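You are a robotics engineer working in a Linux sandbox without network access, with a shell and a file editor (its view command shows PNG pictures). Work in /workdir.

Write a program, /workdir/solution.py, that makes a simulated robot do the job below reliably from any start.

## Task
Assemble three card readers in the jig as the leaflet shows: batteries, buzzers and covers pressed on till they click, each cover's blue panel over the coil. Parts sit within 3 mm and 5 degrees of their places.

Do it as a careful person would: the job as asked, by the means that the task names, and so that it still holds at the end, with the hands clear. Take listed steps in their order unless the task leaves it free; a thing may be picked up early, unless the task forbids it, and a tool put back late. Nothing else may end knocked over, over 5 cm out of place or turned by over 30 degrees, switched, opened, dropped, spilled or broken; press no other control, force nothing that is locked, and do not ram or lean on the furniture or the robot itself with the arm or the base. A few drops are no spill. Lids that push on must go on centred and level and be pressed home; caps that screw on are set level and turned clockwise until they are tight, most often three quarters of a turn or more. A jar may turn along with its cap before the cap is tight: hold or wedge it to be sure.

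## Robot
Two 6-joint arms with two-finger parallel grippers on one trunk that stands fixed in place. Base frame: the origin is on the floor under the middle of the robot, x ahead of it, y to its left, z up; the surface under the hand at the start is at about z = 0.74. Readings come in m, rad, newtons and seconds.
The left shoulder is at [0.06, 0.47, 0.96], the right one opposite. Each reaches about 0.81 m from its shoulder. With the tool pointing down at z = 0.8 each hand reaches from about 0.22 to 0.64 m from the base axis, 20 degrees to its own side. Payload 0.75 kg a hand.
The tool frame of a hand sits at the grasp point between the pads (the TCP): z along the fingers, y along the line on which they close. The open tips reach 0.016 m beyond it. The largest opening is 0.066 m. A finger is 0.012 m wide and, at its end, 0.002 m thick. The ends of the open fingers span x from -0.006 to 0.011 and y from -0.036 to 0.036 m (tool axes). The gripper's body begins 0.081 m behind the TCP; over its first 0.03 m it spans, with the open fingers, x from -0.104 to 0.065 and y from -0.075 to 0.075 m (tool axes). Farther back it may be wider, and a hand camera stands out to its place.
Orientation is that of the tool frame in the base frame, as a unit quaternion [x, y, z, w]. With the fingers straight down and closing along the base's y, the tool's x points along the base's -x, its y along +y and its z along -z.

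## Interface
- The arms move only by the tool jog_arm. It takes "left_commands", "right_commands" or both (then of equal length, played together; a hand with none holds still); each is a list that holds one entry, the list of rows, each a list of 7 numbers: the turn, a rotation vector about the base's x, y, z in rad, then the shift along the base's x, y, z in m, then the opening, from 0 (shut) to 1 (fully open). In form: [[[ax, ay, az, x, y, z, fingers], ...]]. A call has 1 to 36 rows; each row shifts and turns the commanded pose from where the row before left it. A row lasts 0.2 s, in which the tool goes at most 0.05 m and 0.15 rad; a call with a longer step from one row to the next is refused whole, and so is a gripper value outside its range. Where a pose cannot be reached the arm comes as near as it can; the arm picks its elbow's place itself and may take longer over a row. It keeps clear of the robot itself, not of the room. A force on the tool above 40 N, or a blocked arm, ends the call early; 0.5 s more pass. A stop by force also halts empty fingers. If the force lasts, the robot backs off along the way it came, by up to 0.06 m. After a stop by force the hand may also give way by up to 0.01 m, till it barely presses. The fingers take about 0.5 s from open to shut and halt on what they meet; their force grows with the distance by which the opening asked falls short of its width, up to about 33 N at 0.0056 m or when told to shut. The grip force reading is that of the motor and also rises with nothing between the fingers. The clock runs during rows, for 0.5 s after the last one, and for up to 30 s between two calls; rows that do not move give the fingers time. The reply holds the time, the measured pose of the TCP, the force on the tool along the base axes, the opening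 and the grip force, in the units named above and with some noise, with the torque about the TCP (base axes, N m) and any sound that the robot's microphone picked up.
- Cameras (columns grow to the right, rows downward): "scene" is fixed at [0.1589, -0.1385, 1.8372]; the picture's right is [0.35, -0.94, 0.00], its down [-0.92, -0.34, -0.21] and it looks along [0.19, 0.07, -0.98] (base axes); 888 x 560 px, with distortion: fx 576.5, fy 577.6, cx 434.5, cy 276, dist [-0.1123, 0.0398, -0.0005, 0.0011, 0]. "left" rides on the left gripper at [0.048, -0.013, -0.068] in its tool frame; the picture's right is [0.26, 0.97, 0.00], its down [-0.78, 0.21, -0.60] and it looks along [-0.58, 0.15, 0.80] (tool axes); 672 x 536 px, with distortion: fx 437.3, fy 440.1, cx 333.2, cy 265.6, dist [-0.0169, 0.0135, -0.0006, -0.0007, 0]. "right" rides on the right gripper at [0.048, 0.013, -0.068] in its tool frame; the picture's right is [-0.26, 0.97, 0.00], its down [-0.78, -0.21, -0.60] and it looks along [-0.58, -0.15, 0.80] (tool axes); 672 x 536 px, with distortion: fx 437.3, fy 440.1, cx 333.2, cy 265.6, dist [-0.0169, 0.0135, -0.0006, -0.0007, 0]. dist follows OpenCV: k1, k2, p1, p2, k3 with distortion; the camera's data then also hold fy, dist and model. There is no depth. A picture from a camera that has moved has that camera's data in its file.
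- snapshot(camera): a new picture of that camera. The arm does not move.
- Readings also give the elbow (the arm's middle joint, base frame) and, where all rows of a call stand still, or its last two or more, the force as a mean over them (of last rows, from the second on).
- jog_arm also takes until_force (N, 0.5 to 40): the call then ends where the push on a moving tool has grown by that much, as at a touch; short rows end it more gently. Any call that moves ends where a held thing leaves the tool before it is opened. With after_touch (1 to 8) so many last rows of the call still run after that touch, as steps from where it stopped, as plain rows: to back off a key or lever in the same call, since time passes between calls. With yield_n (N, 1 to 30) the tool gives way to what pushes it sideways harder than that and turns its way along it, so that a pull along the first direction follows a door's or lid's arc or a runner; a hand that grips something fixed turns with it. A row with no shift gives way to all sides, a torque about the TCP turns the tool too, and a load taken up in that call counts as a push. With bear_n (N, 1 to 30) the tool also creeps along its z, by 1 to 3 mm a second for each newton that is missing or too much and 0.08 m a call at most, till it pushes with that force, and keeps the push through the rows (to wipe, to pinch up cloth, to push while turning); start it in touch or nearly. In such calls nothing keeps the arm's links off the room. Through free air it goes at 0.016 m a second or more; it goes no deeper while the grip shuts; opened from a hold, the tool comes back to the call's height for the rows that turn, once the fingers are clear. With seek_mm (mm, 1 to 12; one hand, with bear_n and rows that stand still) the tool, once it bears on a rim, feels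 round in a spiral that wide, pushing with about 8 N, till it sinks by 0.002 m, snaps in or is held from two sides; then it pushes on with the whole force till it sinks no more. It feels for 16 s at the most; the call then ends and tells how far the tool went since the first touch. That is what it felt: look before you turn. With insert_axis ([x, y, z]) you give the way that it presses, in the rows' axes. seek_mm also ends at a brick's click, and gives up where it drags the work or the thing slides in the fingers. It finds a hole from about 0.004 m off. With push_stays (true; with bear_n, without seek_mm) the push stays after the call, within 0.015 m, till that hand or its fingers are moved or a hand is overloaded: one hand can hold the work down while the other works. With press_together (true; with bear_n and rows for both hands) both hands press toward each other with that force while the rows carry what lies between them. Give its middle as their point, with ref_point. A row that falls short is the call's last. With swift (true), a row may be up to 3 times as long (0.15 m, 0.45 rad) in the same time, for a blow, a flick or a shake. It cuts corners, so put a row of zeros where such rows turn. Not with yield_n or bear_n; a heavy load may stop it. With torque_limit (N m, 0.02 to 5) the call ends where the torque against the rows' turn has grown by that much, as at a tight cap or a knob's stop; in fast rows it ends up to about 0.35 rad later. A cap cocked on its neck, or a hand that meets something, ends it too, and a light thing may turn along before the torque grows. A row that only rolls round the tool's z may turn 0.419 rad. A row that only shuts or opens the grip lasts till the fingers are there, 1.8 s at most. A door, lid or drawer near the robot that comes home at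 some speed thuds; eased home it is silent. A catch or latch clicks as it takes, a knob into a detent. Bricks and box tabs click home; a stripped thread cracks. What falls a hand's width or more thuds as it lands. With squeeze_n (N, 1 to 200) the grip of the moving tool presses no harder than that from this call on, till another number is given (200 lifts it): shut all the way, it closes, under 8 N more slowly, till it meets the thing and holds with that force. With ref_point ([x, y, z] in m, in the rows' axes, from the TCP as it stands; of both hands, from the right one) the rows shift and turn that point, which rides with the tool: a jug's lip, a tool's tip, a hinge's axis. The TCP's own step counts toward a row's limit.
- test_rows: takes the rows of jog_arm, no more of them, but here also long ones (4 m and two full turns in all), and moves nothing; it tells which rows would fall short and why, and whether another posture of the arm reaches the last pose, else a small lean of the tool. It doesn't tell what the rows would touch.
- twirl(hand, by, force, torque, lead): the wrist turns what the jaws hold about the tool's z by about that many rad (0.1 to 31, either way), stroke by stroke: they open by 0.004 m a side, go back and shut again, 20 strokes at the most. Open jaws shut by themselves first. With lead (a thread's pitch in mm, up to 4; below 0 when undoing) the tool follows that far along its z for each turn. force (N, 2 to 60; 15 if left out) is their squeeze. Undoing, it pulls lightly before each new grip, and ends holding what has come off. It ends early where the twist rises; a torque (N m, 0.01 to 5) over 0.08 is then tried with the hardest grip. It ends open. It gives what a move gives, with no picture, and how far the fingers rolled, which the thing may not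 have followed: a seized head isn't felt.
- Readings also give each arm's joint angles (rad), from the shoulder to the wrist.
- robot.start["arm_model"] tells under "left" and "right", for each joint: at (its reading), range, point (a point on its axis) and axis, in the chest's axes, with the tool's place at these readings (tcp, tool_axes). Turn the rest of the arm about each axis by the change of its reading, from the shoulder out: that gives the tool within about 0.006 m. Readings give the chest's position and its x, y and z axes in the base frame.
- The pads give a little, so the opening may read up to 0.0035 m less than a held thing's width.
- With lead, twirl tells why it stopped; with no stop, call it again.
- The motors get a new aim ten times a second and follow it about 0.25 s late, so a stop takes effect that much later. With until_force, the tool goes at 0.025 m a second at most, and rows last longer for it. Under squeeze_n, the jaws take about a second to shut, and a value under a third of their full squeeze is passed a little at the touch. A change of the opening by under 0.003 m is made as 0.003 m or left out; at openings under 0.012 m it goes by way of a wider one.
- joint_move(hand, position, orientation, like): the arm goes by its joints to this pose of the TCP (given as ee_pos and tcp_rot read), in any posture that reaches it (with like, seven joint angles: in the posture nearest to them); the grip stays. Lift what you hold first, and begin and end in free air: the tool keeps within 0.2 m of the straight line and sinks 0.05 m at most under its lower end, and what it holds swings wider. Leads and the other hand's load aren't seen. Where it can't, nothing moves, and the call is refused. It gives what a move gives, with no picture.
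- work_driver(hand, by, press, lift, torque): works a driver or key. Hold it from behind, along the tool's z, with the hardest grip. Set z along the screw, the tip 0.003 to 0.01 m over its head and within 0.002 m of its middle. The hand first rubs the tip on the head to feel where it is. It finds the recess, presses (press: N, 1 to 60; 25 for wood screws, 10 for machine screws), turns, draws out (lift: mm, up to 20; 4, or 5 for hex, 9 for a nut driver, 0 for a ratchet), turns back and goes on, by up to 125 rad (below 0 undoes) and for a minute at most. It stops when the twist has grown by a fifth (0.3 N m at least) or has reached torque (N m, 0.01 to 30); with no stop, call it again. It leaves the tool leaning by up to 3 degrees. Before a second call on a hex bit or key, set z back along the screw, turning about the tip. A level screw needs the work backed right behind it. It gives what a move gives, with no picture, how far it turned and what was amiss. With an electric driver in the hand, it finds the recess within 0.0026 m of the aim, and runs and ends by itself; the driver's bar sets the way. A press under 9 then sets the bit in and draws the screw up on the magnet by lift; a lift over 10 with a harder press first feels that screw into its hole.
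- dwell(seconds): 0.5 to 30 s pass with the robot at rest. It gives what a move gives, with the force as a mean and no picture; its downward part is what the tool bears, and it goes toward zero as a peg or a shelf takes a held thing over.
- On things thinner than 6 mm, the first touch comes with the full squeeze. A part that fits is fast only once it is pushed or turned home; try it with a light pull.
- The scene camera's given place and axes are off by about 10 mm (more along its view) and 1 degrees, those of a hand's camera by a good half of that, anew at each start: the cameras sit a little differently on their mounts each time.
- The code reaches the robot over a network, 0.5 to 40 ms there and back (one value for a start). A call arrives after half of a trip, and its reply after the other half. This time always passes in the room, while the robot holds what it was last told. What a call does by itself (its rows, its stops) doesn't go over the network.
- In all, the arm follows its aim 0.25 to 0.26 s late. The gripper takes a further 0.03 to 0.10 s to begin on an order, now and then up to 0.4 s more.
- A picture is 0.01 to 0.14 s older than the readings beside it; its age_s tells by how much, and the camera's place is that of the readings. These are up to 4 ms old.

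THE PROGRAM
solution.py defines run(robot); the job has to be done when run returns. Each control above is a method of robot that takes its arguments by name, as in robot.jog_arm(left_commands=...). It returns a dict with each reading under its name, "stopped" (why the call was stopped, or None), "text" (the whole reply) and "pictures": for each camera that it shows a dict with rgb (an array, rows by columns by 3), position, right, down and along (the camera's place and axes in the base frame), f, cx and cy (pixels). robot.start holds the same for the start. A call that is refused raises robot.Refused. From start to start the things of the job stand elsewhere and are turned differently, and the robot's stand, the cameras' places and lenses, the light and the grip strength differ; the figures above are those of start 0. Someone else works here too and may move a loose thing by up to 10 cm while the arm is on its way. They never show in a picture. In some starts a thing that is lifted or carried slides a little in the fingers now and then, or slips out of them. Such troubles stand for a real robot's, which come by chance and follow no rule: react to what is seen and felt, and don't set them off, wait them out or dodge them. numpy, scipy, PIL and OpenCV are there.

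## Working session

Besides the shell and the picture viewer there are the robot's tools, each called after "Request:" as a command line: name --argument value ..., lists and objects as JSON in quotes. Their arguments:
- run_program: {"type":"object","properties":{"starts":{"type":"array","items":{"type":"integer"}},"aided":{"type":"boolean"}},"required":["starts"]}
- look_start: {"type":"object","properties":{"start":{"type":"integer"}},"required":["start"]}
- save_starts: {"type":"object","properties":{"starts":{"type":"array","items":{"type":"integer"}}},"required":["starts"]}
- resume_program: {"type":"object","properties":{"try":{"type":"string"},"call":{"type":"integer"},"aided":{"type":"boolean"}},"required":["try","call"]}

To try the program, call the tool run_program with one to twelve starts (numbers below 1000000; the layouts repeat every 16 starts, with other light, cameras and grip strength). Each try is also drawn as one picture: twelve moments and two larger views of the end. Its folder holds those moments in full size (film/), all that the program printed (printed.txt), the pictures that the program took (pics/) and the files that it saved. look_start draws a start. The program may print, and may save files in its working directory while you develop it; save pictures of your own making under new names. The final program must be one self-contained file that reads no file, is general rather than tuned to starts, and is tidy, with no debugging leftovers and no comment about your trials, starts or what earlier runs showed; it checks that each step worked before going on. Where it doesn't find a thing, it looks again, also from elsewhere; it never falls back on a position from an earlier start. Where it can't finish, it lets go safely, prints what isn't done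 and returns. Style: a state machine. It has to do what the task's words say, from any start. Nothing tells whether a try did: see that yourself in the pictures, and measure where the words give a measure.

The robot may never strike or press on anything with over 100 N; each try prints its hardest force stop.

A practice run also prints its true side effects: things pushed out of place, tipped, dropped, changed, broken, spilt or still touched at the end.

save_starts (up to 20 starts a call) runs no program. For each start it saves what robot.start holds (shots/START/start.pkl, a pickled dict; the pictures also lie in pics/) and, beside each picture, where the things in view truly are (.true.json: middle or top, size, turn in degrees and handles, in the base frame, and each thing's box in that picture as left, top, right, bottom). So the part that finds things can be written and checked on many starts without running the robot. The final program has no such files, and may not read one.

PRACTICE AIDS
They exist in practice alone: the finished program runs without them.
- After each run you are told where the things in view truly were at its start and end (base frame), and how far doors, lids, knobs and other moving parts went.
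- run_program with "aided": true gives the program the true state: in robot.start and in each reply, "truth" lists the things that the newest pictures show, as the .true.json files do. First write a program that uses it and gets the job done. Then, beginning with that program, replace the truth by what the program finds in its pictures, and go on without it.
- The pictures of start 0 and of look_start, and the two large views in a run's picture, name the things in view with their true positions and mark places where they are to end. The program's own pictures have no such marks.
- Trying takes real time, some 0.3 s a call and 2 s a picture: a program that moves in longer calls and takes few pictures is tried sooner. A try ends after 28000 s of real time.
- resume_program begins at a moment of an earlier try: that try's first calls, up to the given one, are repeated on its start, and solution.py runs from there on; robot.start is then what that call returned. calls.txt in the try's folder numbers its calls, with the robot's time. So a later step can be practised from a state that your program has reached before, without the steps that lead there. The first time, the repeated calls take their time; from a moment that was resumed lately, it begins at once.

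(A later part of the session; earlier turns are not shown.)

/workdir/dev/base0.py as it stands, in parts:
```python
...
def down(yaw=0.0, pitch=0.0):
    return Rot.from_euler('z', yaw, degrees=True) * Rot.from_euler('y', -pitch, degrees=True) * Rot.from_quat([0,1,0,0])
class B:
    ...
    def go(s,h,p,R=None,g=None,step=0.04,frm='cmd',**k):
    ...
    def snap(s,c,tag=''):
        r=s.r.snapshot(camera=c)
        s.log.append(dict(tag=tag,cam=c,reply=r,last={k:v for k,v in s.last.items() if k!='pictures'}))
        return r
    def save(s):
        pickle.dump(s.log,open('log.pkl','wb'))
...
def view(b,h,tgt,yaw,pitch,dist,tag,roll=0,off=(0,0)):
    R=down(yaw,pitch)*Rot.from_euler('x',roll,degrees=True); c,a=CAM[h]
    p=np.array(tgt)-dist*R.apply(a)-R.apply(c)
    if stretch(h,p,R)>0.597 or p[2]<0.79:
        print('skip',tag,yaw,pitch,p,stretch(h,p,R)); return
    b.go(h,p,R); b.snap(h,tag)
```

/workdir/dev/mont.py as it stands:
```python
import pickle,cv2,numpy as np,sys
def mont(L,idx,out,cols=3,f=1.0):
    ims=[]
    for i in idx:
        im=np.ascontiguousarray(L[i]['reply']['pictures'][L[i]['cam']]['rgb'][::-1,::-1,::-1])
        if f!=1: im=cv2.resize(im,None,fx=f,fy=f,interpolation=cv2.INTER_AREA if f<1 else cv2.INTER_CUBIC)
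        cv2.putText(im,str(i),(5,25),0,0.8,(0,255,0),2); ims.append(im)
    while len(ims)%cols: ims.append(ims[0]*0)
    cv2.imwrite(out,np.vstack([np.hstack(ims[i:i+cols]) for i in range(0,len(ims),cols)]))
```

View /workdir/v/a.png

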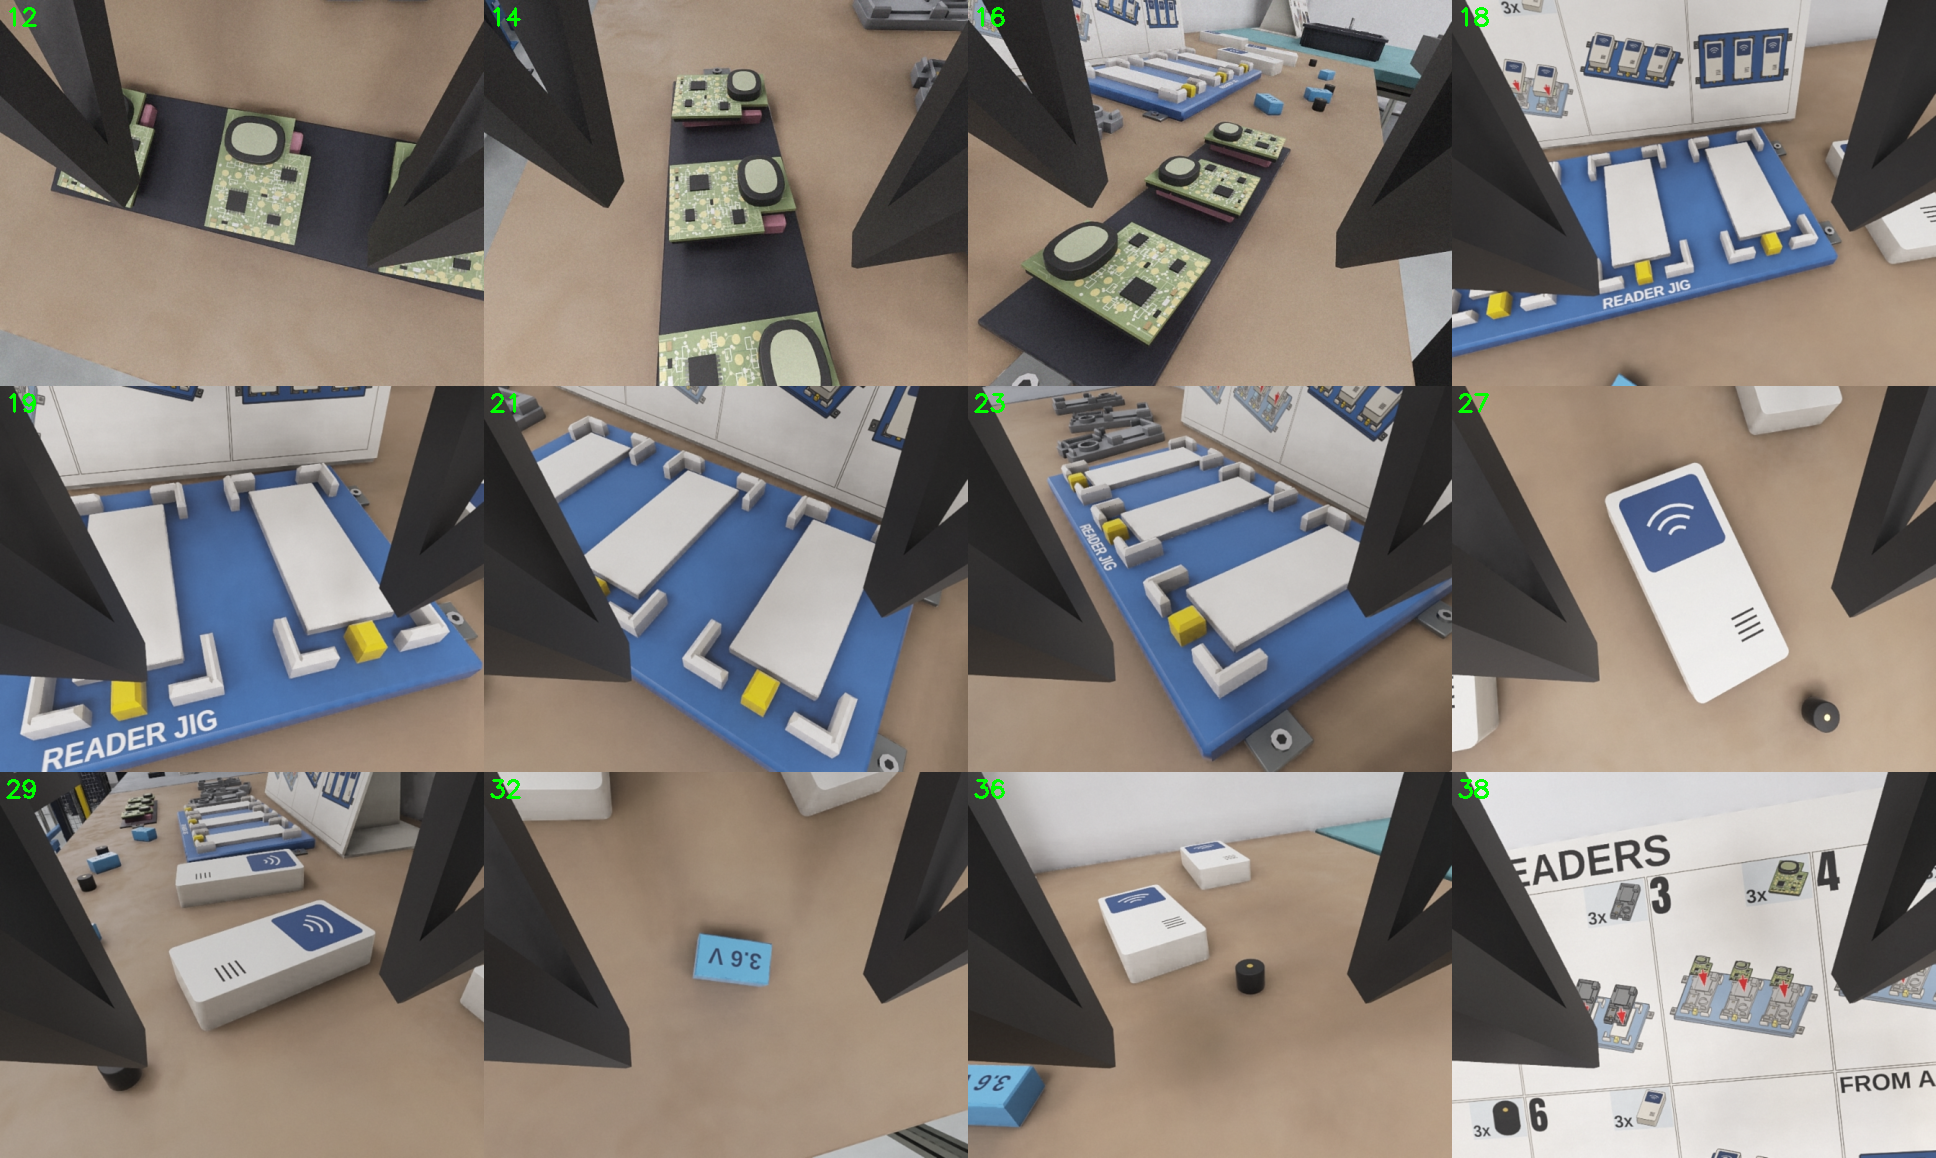

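```bash
cd /workdir; cat > dev/e3.py <<'EOF'
def run(robot):
    b=B(robot)
    b.go('right',[0.30,-0.35,1.0],down())
    view(b,'left',[0.467,0.373,0.75],0,0,.16,'x')
    view(b,'left',[0.467,0.373,0.75],0,-33,.16,'x')
    r=b.snap('scene')
    ch=[t['centre'] for t in r['truth'] if t['name']=='reader chassis']; ch=np.array(max(ch,key=lambda c:c[1])); print(ch)
    for yaw,pitch,d,dx in [(0,0,.16,0),(0,-33,.16,0),(0,-25,.14,0.03),(0,-25,.14,-0.03),(45,0,.15,0),(90,0,.15,0.02),(90,0,.15,-0.02),(110,0,.15,0),(-45,0,.15,0),(-90,0,.15,0.02),(-90,0,.15,-0.02),(-90,25,.19,0),(0,25,.19,0)]:
        view(b,'left',ch+[dx,0,0.003],yaw,pitch,d,'chassis')
    for yaw,pitch,d,dx in [(0,0,.15,-0.02),(0,0,.15,0.02),(0,25,.19,0),(-50,10,.16,0)]:
        view(b,'left',np.array([0.518+dx,0.172,0.752]),yaw,pitch,d,'chassis2')
    b.go('left',[0.45,0.2,0.92],down(-10,20))
    b.go('left',[0.60,0.13,0.84],down(-10,45)); b.snap('left','leaf5')
    b.go('left',[0.45,0.2,0.92],down(-10,20))
    b.go('left',[0.30,0.35,0.95],down(0,0))
    b.go('right',[0.45,-0.2,0.95],down(10,20))
    b.go('right',[0.655,-0.17,0.945],down(10,45)); b.snap('right','leaf4')
    b.go('right',[0.655,-0.16,0.98],down(10,45)); b.snap('right','leaf4')
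    b.go('right',[0.45,-0.2,0.95],down(10,20))
    b.save()
EOF
cat dev/base0.py dev/e3.py > solution.py
```

```text
(no output)
```

Request:
run_program --starts '[0]' --aided true

```text
start 0: the program ran to its end; ended at 47 s after 51 calls; force stops 0; side effects: none; picture: runs/004_start0/film.png
truly, at the start (base frame, m): reader chassis middle [0.518, 0.172, 0.749], turned -83.0 degrees; reader board middle [0.363, 0.278, 0.756], turned -93.0 degrees; reader chassis middle [0.552, 0.274, 0.749], turned -108.0 degrees; reader board middle [0.363, 0.2, 0.756], turned -88.0 degrees; reader chassis middle [0.467, 0.373, 0.749], turned 82.0 degrees; reader board middle [0.363, 0.122, 0.756], turned -86.0 degrees; battery pack middle [0.336, -0.122, 0.747], turned -59.0 degrees; buzzer middle [0.326, -0.181, 0.747], turned 144.0 degrees; reader cover middle [0.477, -0.244, 0.75], turned -94.0 degrees; battery pack middle [0.342, -0.309, 0.747], turned -17.0 degrees; buzzer middle [0.327, -0.075, 0.747], turned -95.0 degrees; reader cover middle [0.472, -0.375, 0.75], turned -76.0 degrees; battery pack middle [0.379, -0.014, 0.747], turned -133.0 degrees; buzzer middle [0.385, -0.43, 0.747], turned -81.0 degrees; reader cover middle [0.613, -0.454, 0.75], turned -86.0 degrees; leaflet middle [0.669, -0.013, 0.887], turned -94.0 degrees
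truly, at the end (base frame, m): reader chassis middle [0.518, 0.172, 0.749], turned -83.0 degrees; reader board middle [0.363, 0.278, 0.756], turned -93.0 degrees; reader chassis middle [0.552, 0.274, 0.749], turned -108.0 degrees; reader board middle [0.363, 0.2, 0.756], turned -88.0 degrees; reader chassis middle [0.467, 0.373, 0.749], turned 82.0 degrees; reader board middle [0.363, 0.122, 0.756], turned -86.0 degrees; battery pack middle [0.336, -0.122, 0.747], turned -59.0 degrees; buzzer middle [0.326, -0.181, 0.747], turned 144.0 degrees; reader cover middle [0.477, -0.244, 0.75], turned -94.0 degrees; battery pack middle [0.342, -0.309, 0.747], turned -17.0 degrees; buzzer middle [0.327, -0.075, 0.747], turned -95.0 degrees; reader cover middle [0.472, -0.375, 0.75], turned -76.0 degrees; battery pack middle [0.379, -0.014, 0.747], turned -133.0 degrees; buzzer middle [0.385, -0.43, 0.747], turned -81.0 degrees; reader cover middle [0.613, -0.454, 0.75], turned -86.0 degrees; leaflet middle [0.681, -0.013, 0.887], turned -91.0 degrees
r mm [-5.6  1.7  0.6] deg [ 0.97  0.   -0.4 ] F [-8.6, 3.5, 0.8] w 0.066 stop None [] t 13.9
go left [0.4571 0.3339 0.8049] err mm [-3.8  2.3 -6.4] deg [ 1.22  1.05 -0.16] F [9.7, -3.5, -4.1] w 0.066 stop None [] t 14.8
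go left [0.4899 0.3397 0.8049] err mm [-6.7  1.4  1.3] deg [ 1.    0.42 -0.21] F [-8.4, 3.1, 1.8] w 0.066 stop None [] t 16.0
go left [0.4322 0.3936 0.8049] err mm [-3.3  0.2 -4.2] deg [-0.68  1.65  0.08] F [6.8, -2.0, -5.0] w 0.066 stop None [] t 20.6
go left [0.4769 0.4121 0.8049] err mm [-6.  -0.   1.9] deg [-0.73  1.7   0.49] F [-8.4, 1.1, 0.5] w 0.066 stop None [] t 22.3
go left [0.4369 0.4121 0.8049] err mm [-2.3  0.9 -3.3] deg [-0.32  2.59  0.08] F [8.8, -0.8, -3.5] w 0.066 stop None [] t 23.2
go left [0.4508 0.4653 0.8028] err mm [-4.7 -0.8  2.5] deg [-0.5   1.72 -0.47] F [-5.9, -1.7, 1.8] w 0.066 stop None [] t 24.7
go left [0.3747 0.3568 0.8028] err mm [ 9.6 17.5 -0.5] deg [ -0.84   0.57 -13.72] F [5.5, -0.6, -5.5] w 0.066 stop None [] t 27.8
go left [0.4589 0.1619 0.8049] err mm [ 7.5 19.2  0.2] deg [ -6.2    0.11 -12.17] F [-8.9, 5.7, 1.5] w 0.066 stop None [] t 29.6
go left [0.4989 0.1619 0.8049] err mm [ 7.  20.3 -1.4] deg [ -6.2    0.46 -12.06] F [-10.3, 6.3, 0.8] w 0.066 stop None [] t 30.6
go left [0.4257 0.1558 0.8028] err mm [ 9.1 19.7 -8.8] deg [ -0.11   1.06 -13.31] F [6.0, -5.8, -5.2] w 0.066 stop None [] t 31.9
go left [0.4739 0.2065 0.8042] err mm [ 7.2 19.2  0.9] deg [ -2.92   3.68 -13.12] F [-8.1, 3.6, 2.2] w 0.066 stop None [] t 33.8
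go left [0.45 0.2  0.92] err mm [11.3 18.7 -6.6] deg [ -1.8    1.33 -13.65] F [9.0, -4.7, -1.0] w 0.066 stop None [] t 35.6
go left [0.6  0.13 0.84] err mm [ 5.2 20.5 -5.1] deg [  4.15   0.5  -12.9 ] F [-6.9, 5.2, 3.6] w 0.066 stop None [] t 37.1
go left [0.45 0.2  0.92] err mm [11.7 17.  -5.3] deg [ -1.66   1.19 -13.87] F [8.8, -5.2, -2.9] w 0.066 stop None [] t 38.7
go left [0.3  0.35 0.95] err mm [14.5 14.7  3.5] deg [ -6.43  -0.23 -12.17] F [7.0, -2.6, -0.3] w 0.066 stop None [] t 40.5
go right [ 0.45 -0.2   0.95] err mm [-4.5 -1.2 -0.9] deg [0.36 0.84 0.1 ] F [-5.1, -4.7, -0.9] w 0.066 stop None [] t 42.2
go right [ 0.655 -0.17   0.945] err mm [-3.4  0.1 -4.1] deg [-0.12  1.13  0.55] F [-8.7, -6.6, 0.9] w 0.066 stop None [] t 43.9
go right [ 0.655 -0.16   0.98 ] err mm [-0.2 -0.8 -6.2] deg [-0.15  0.76  0.39] F [-8.7, -5.3, -1.7] w 0.066 stop None [] t 44.9
go right [ 0.45 -0.2   0.95] err mm [ 2.   2.  -5.8] deg [-0.01  0.7   0.26] F [6.7, 4.8, -0.7] w 0.066 stop None [] t 46.7
```

```bash
cd /workdir; python3 -c "
import sys; sys.path.insert(0,'dev')
from mont import *
L=pickle.load(open('runs/004_start0/log.pkl','rb'))
print([(i,e['tag']) for i,e in enumerate(L)])
for i,e in enumerate(L):
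    for k in e['last']:
        if 'reach' in k: print(i,k,e['last'][k], e['last']['left_joint angles'])
    print(i,[t['centre'] for t in e['reply']['truth'] if t['name']=='leaflet'],e['last']['left_joint angles']) if i>12 else 0
mont(L,[4,5,6,8,9,12,13,16,17],'v/a.png',3,0.95)
mont(L,[20,21],'v/b.png',2,1.3)
"
```

```text
[(0, 'x'), (1, 'x'), (2, ''), (3, 'chassis'), (4, 'chassis'), (5, 'chassis'), (6, 'chassis'), (7, 'chassis'), (8, 'chassis'), (9, 'chassis'), (10, 'chassis'), (11, 'chassis'), (12, 'chassis'), (13, 'chassis'), (14, 'chassis'), (15, 'chassis'), (16, 'chassis2'), (17, 'chassis2'), (18, 'chassis2'), (19, 'chassis2'), (20, 'leaf5'), (21, 'leaf4'), (22, 'leaf4')]
13 [] [0.145, 0.408, 0.0, 1.941, 0.017, 0.836, -1.436]
14 [] [-0.202, 0.475, 0.0, 1.892, 0.527, 0.972, -2.119]
15 left hand out of reach, approached as far as the arm can row 11 (row 11: the arm can't take that pose from this posture; short by 0.009 m and 0.105 rad) [0.29, 0.168, 0.0, 2.464, -0.082, 0.082, 0.134]
15 [] [0.29, 0.168, 0.0, 2.464, -0.082, 0.082, 0.134]
16 [[0.669, -0.013, 0.887]] [0.579, 0.667, 0.0, 1.449, 0.119, 0.983, 0.3]
17 [[0.669, -0.013, 0.887]] [0.534, 0.777, 0.0, 1.244, 0.115, 1.086, 0.272]
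18 [[0.669, -0.013, 0.887]] [0.749, 0.504, 0.0, 1.874, -0.483, 0.436, 0.922]
19 [[0.669, -0.013, 0.887]] [0.454, 0.607, 0.0, 1.571, 0.227, 0.88, -0.78]
20 [[0.669, -0.013, 0.887]] [0.585, 0.738, 0.0, 1.405, -0.604, 0.311, 0.672]
21 [[0.68, -0.013, 0.887]] [0.311, -0.227, 0.0, 2.187, 0.12, 1.164, 0.051]
22 [[0.681, -0.013, 0.887]] [0.311, -0.229, 0.0, 2.187, 0.12, 1.164, 0.051]
```

View /workdir/v/a.png

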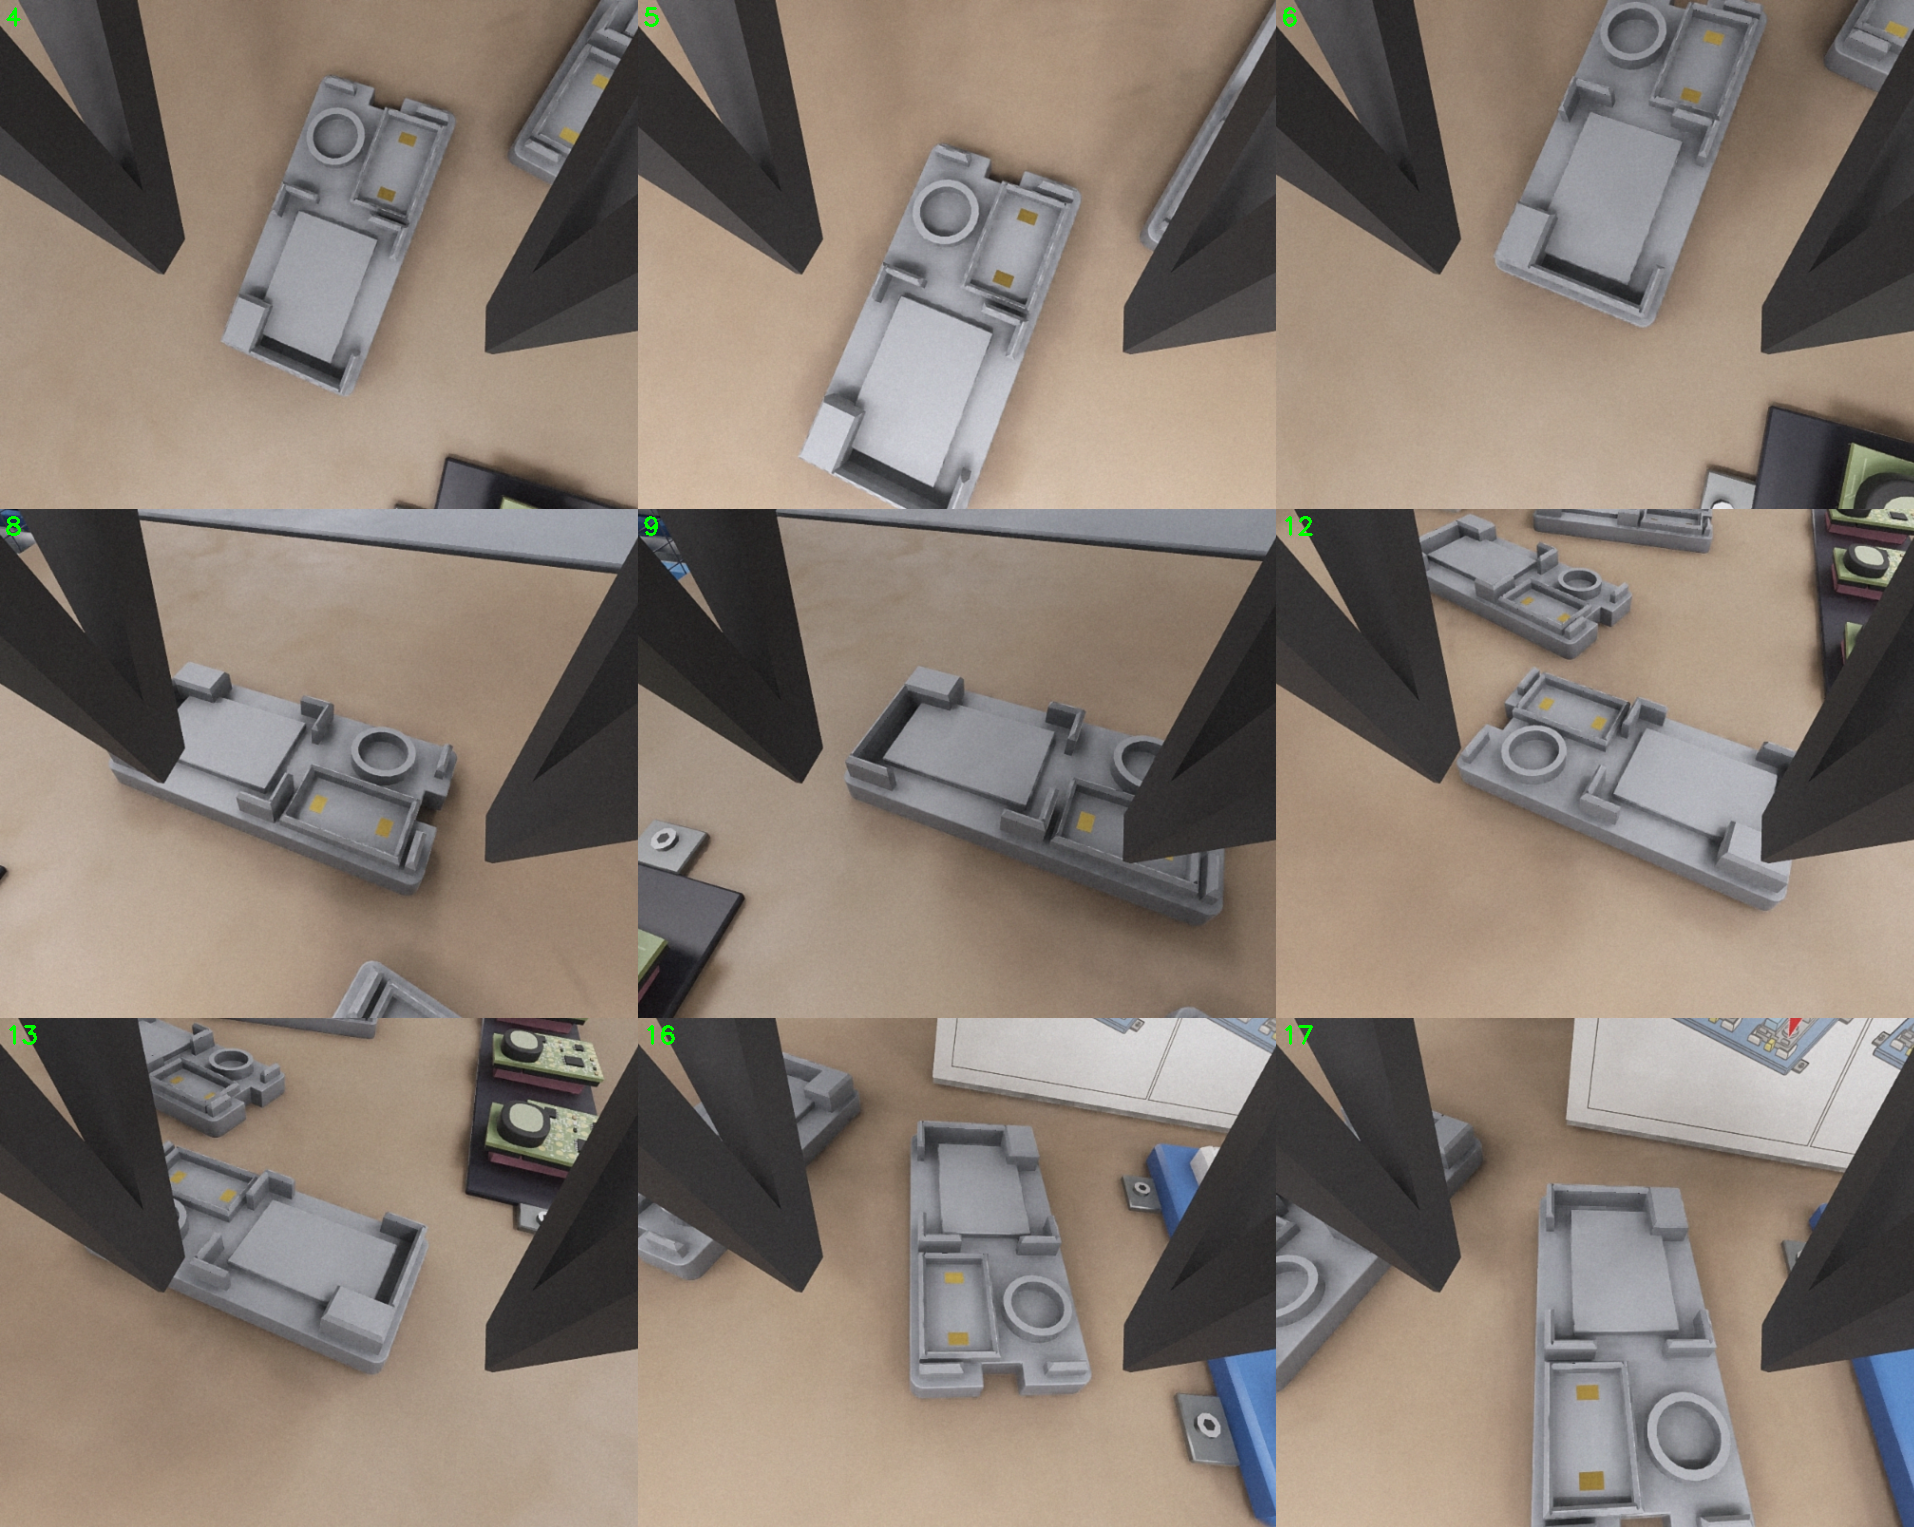

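View /workdir/v/b.png

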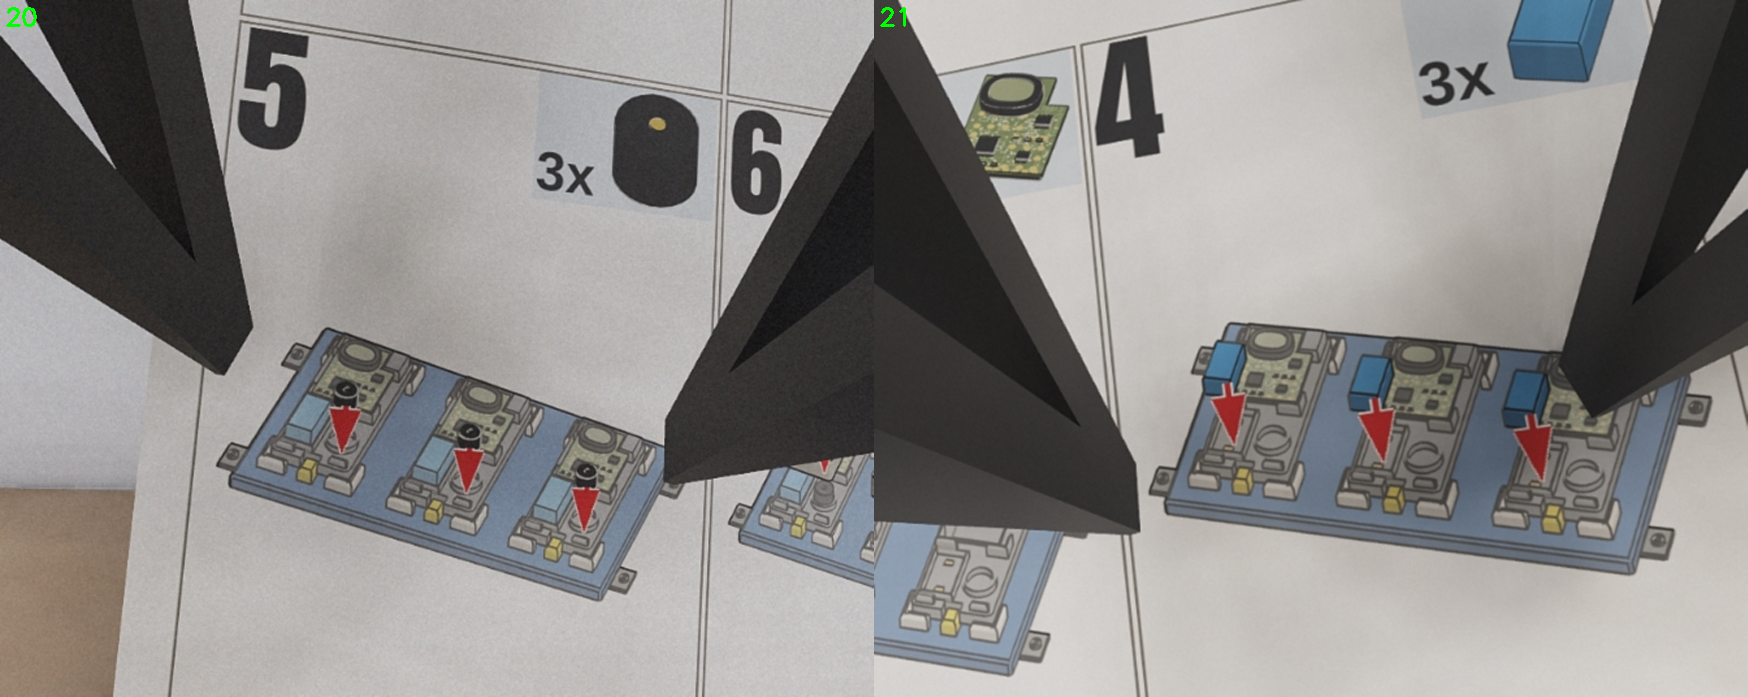

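```bash
cd /workdir
python3 -c "
import sys; sys.path.insert(0,'dev')
from mont import *
L=pickle.load(open('runs/003_start0/log.pkl','rb'))
ims=[]
for i in range(40,46):
    im=L[i]['reply']['pictures']['right']['rgb'][:,:,::-1].astype(float)/255
    im=np.clip((im*2.2)**0.8,0,1)*255; im=np.ascontiguousarray(im.astype(np.uint8))
    print(L[i]['last']['right_gripper_width'])
    for x in range(0,672,100): cv2.line(im,(x,0),(x,8),(0,0,255)); cv2.putText(im,str(x),(x,20),0,0.4,(0,0,255))
    for y in range(0,536,100): cv2.line(im,(0,y),(8,y),(0,0,255)); cv2.putText(im,str(y),(8,y+4),0,0.4,(0,0,255))
    ims.append(im)
cv2.imwrite('v/a.png',np.vstack([np.hstack(ims[:3]),np.hstack(ims[3:])]))
"
```

```text
0.066
0.053
0.04
0.026
0.0169
0.0
```

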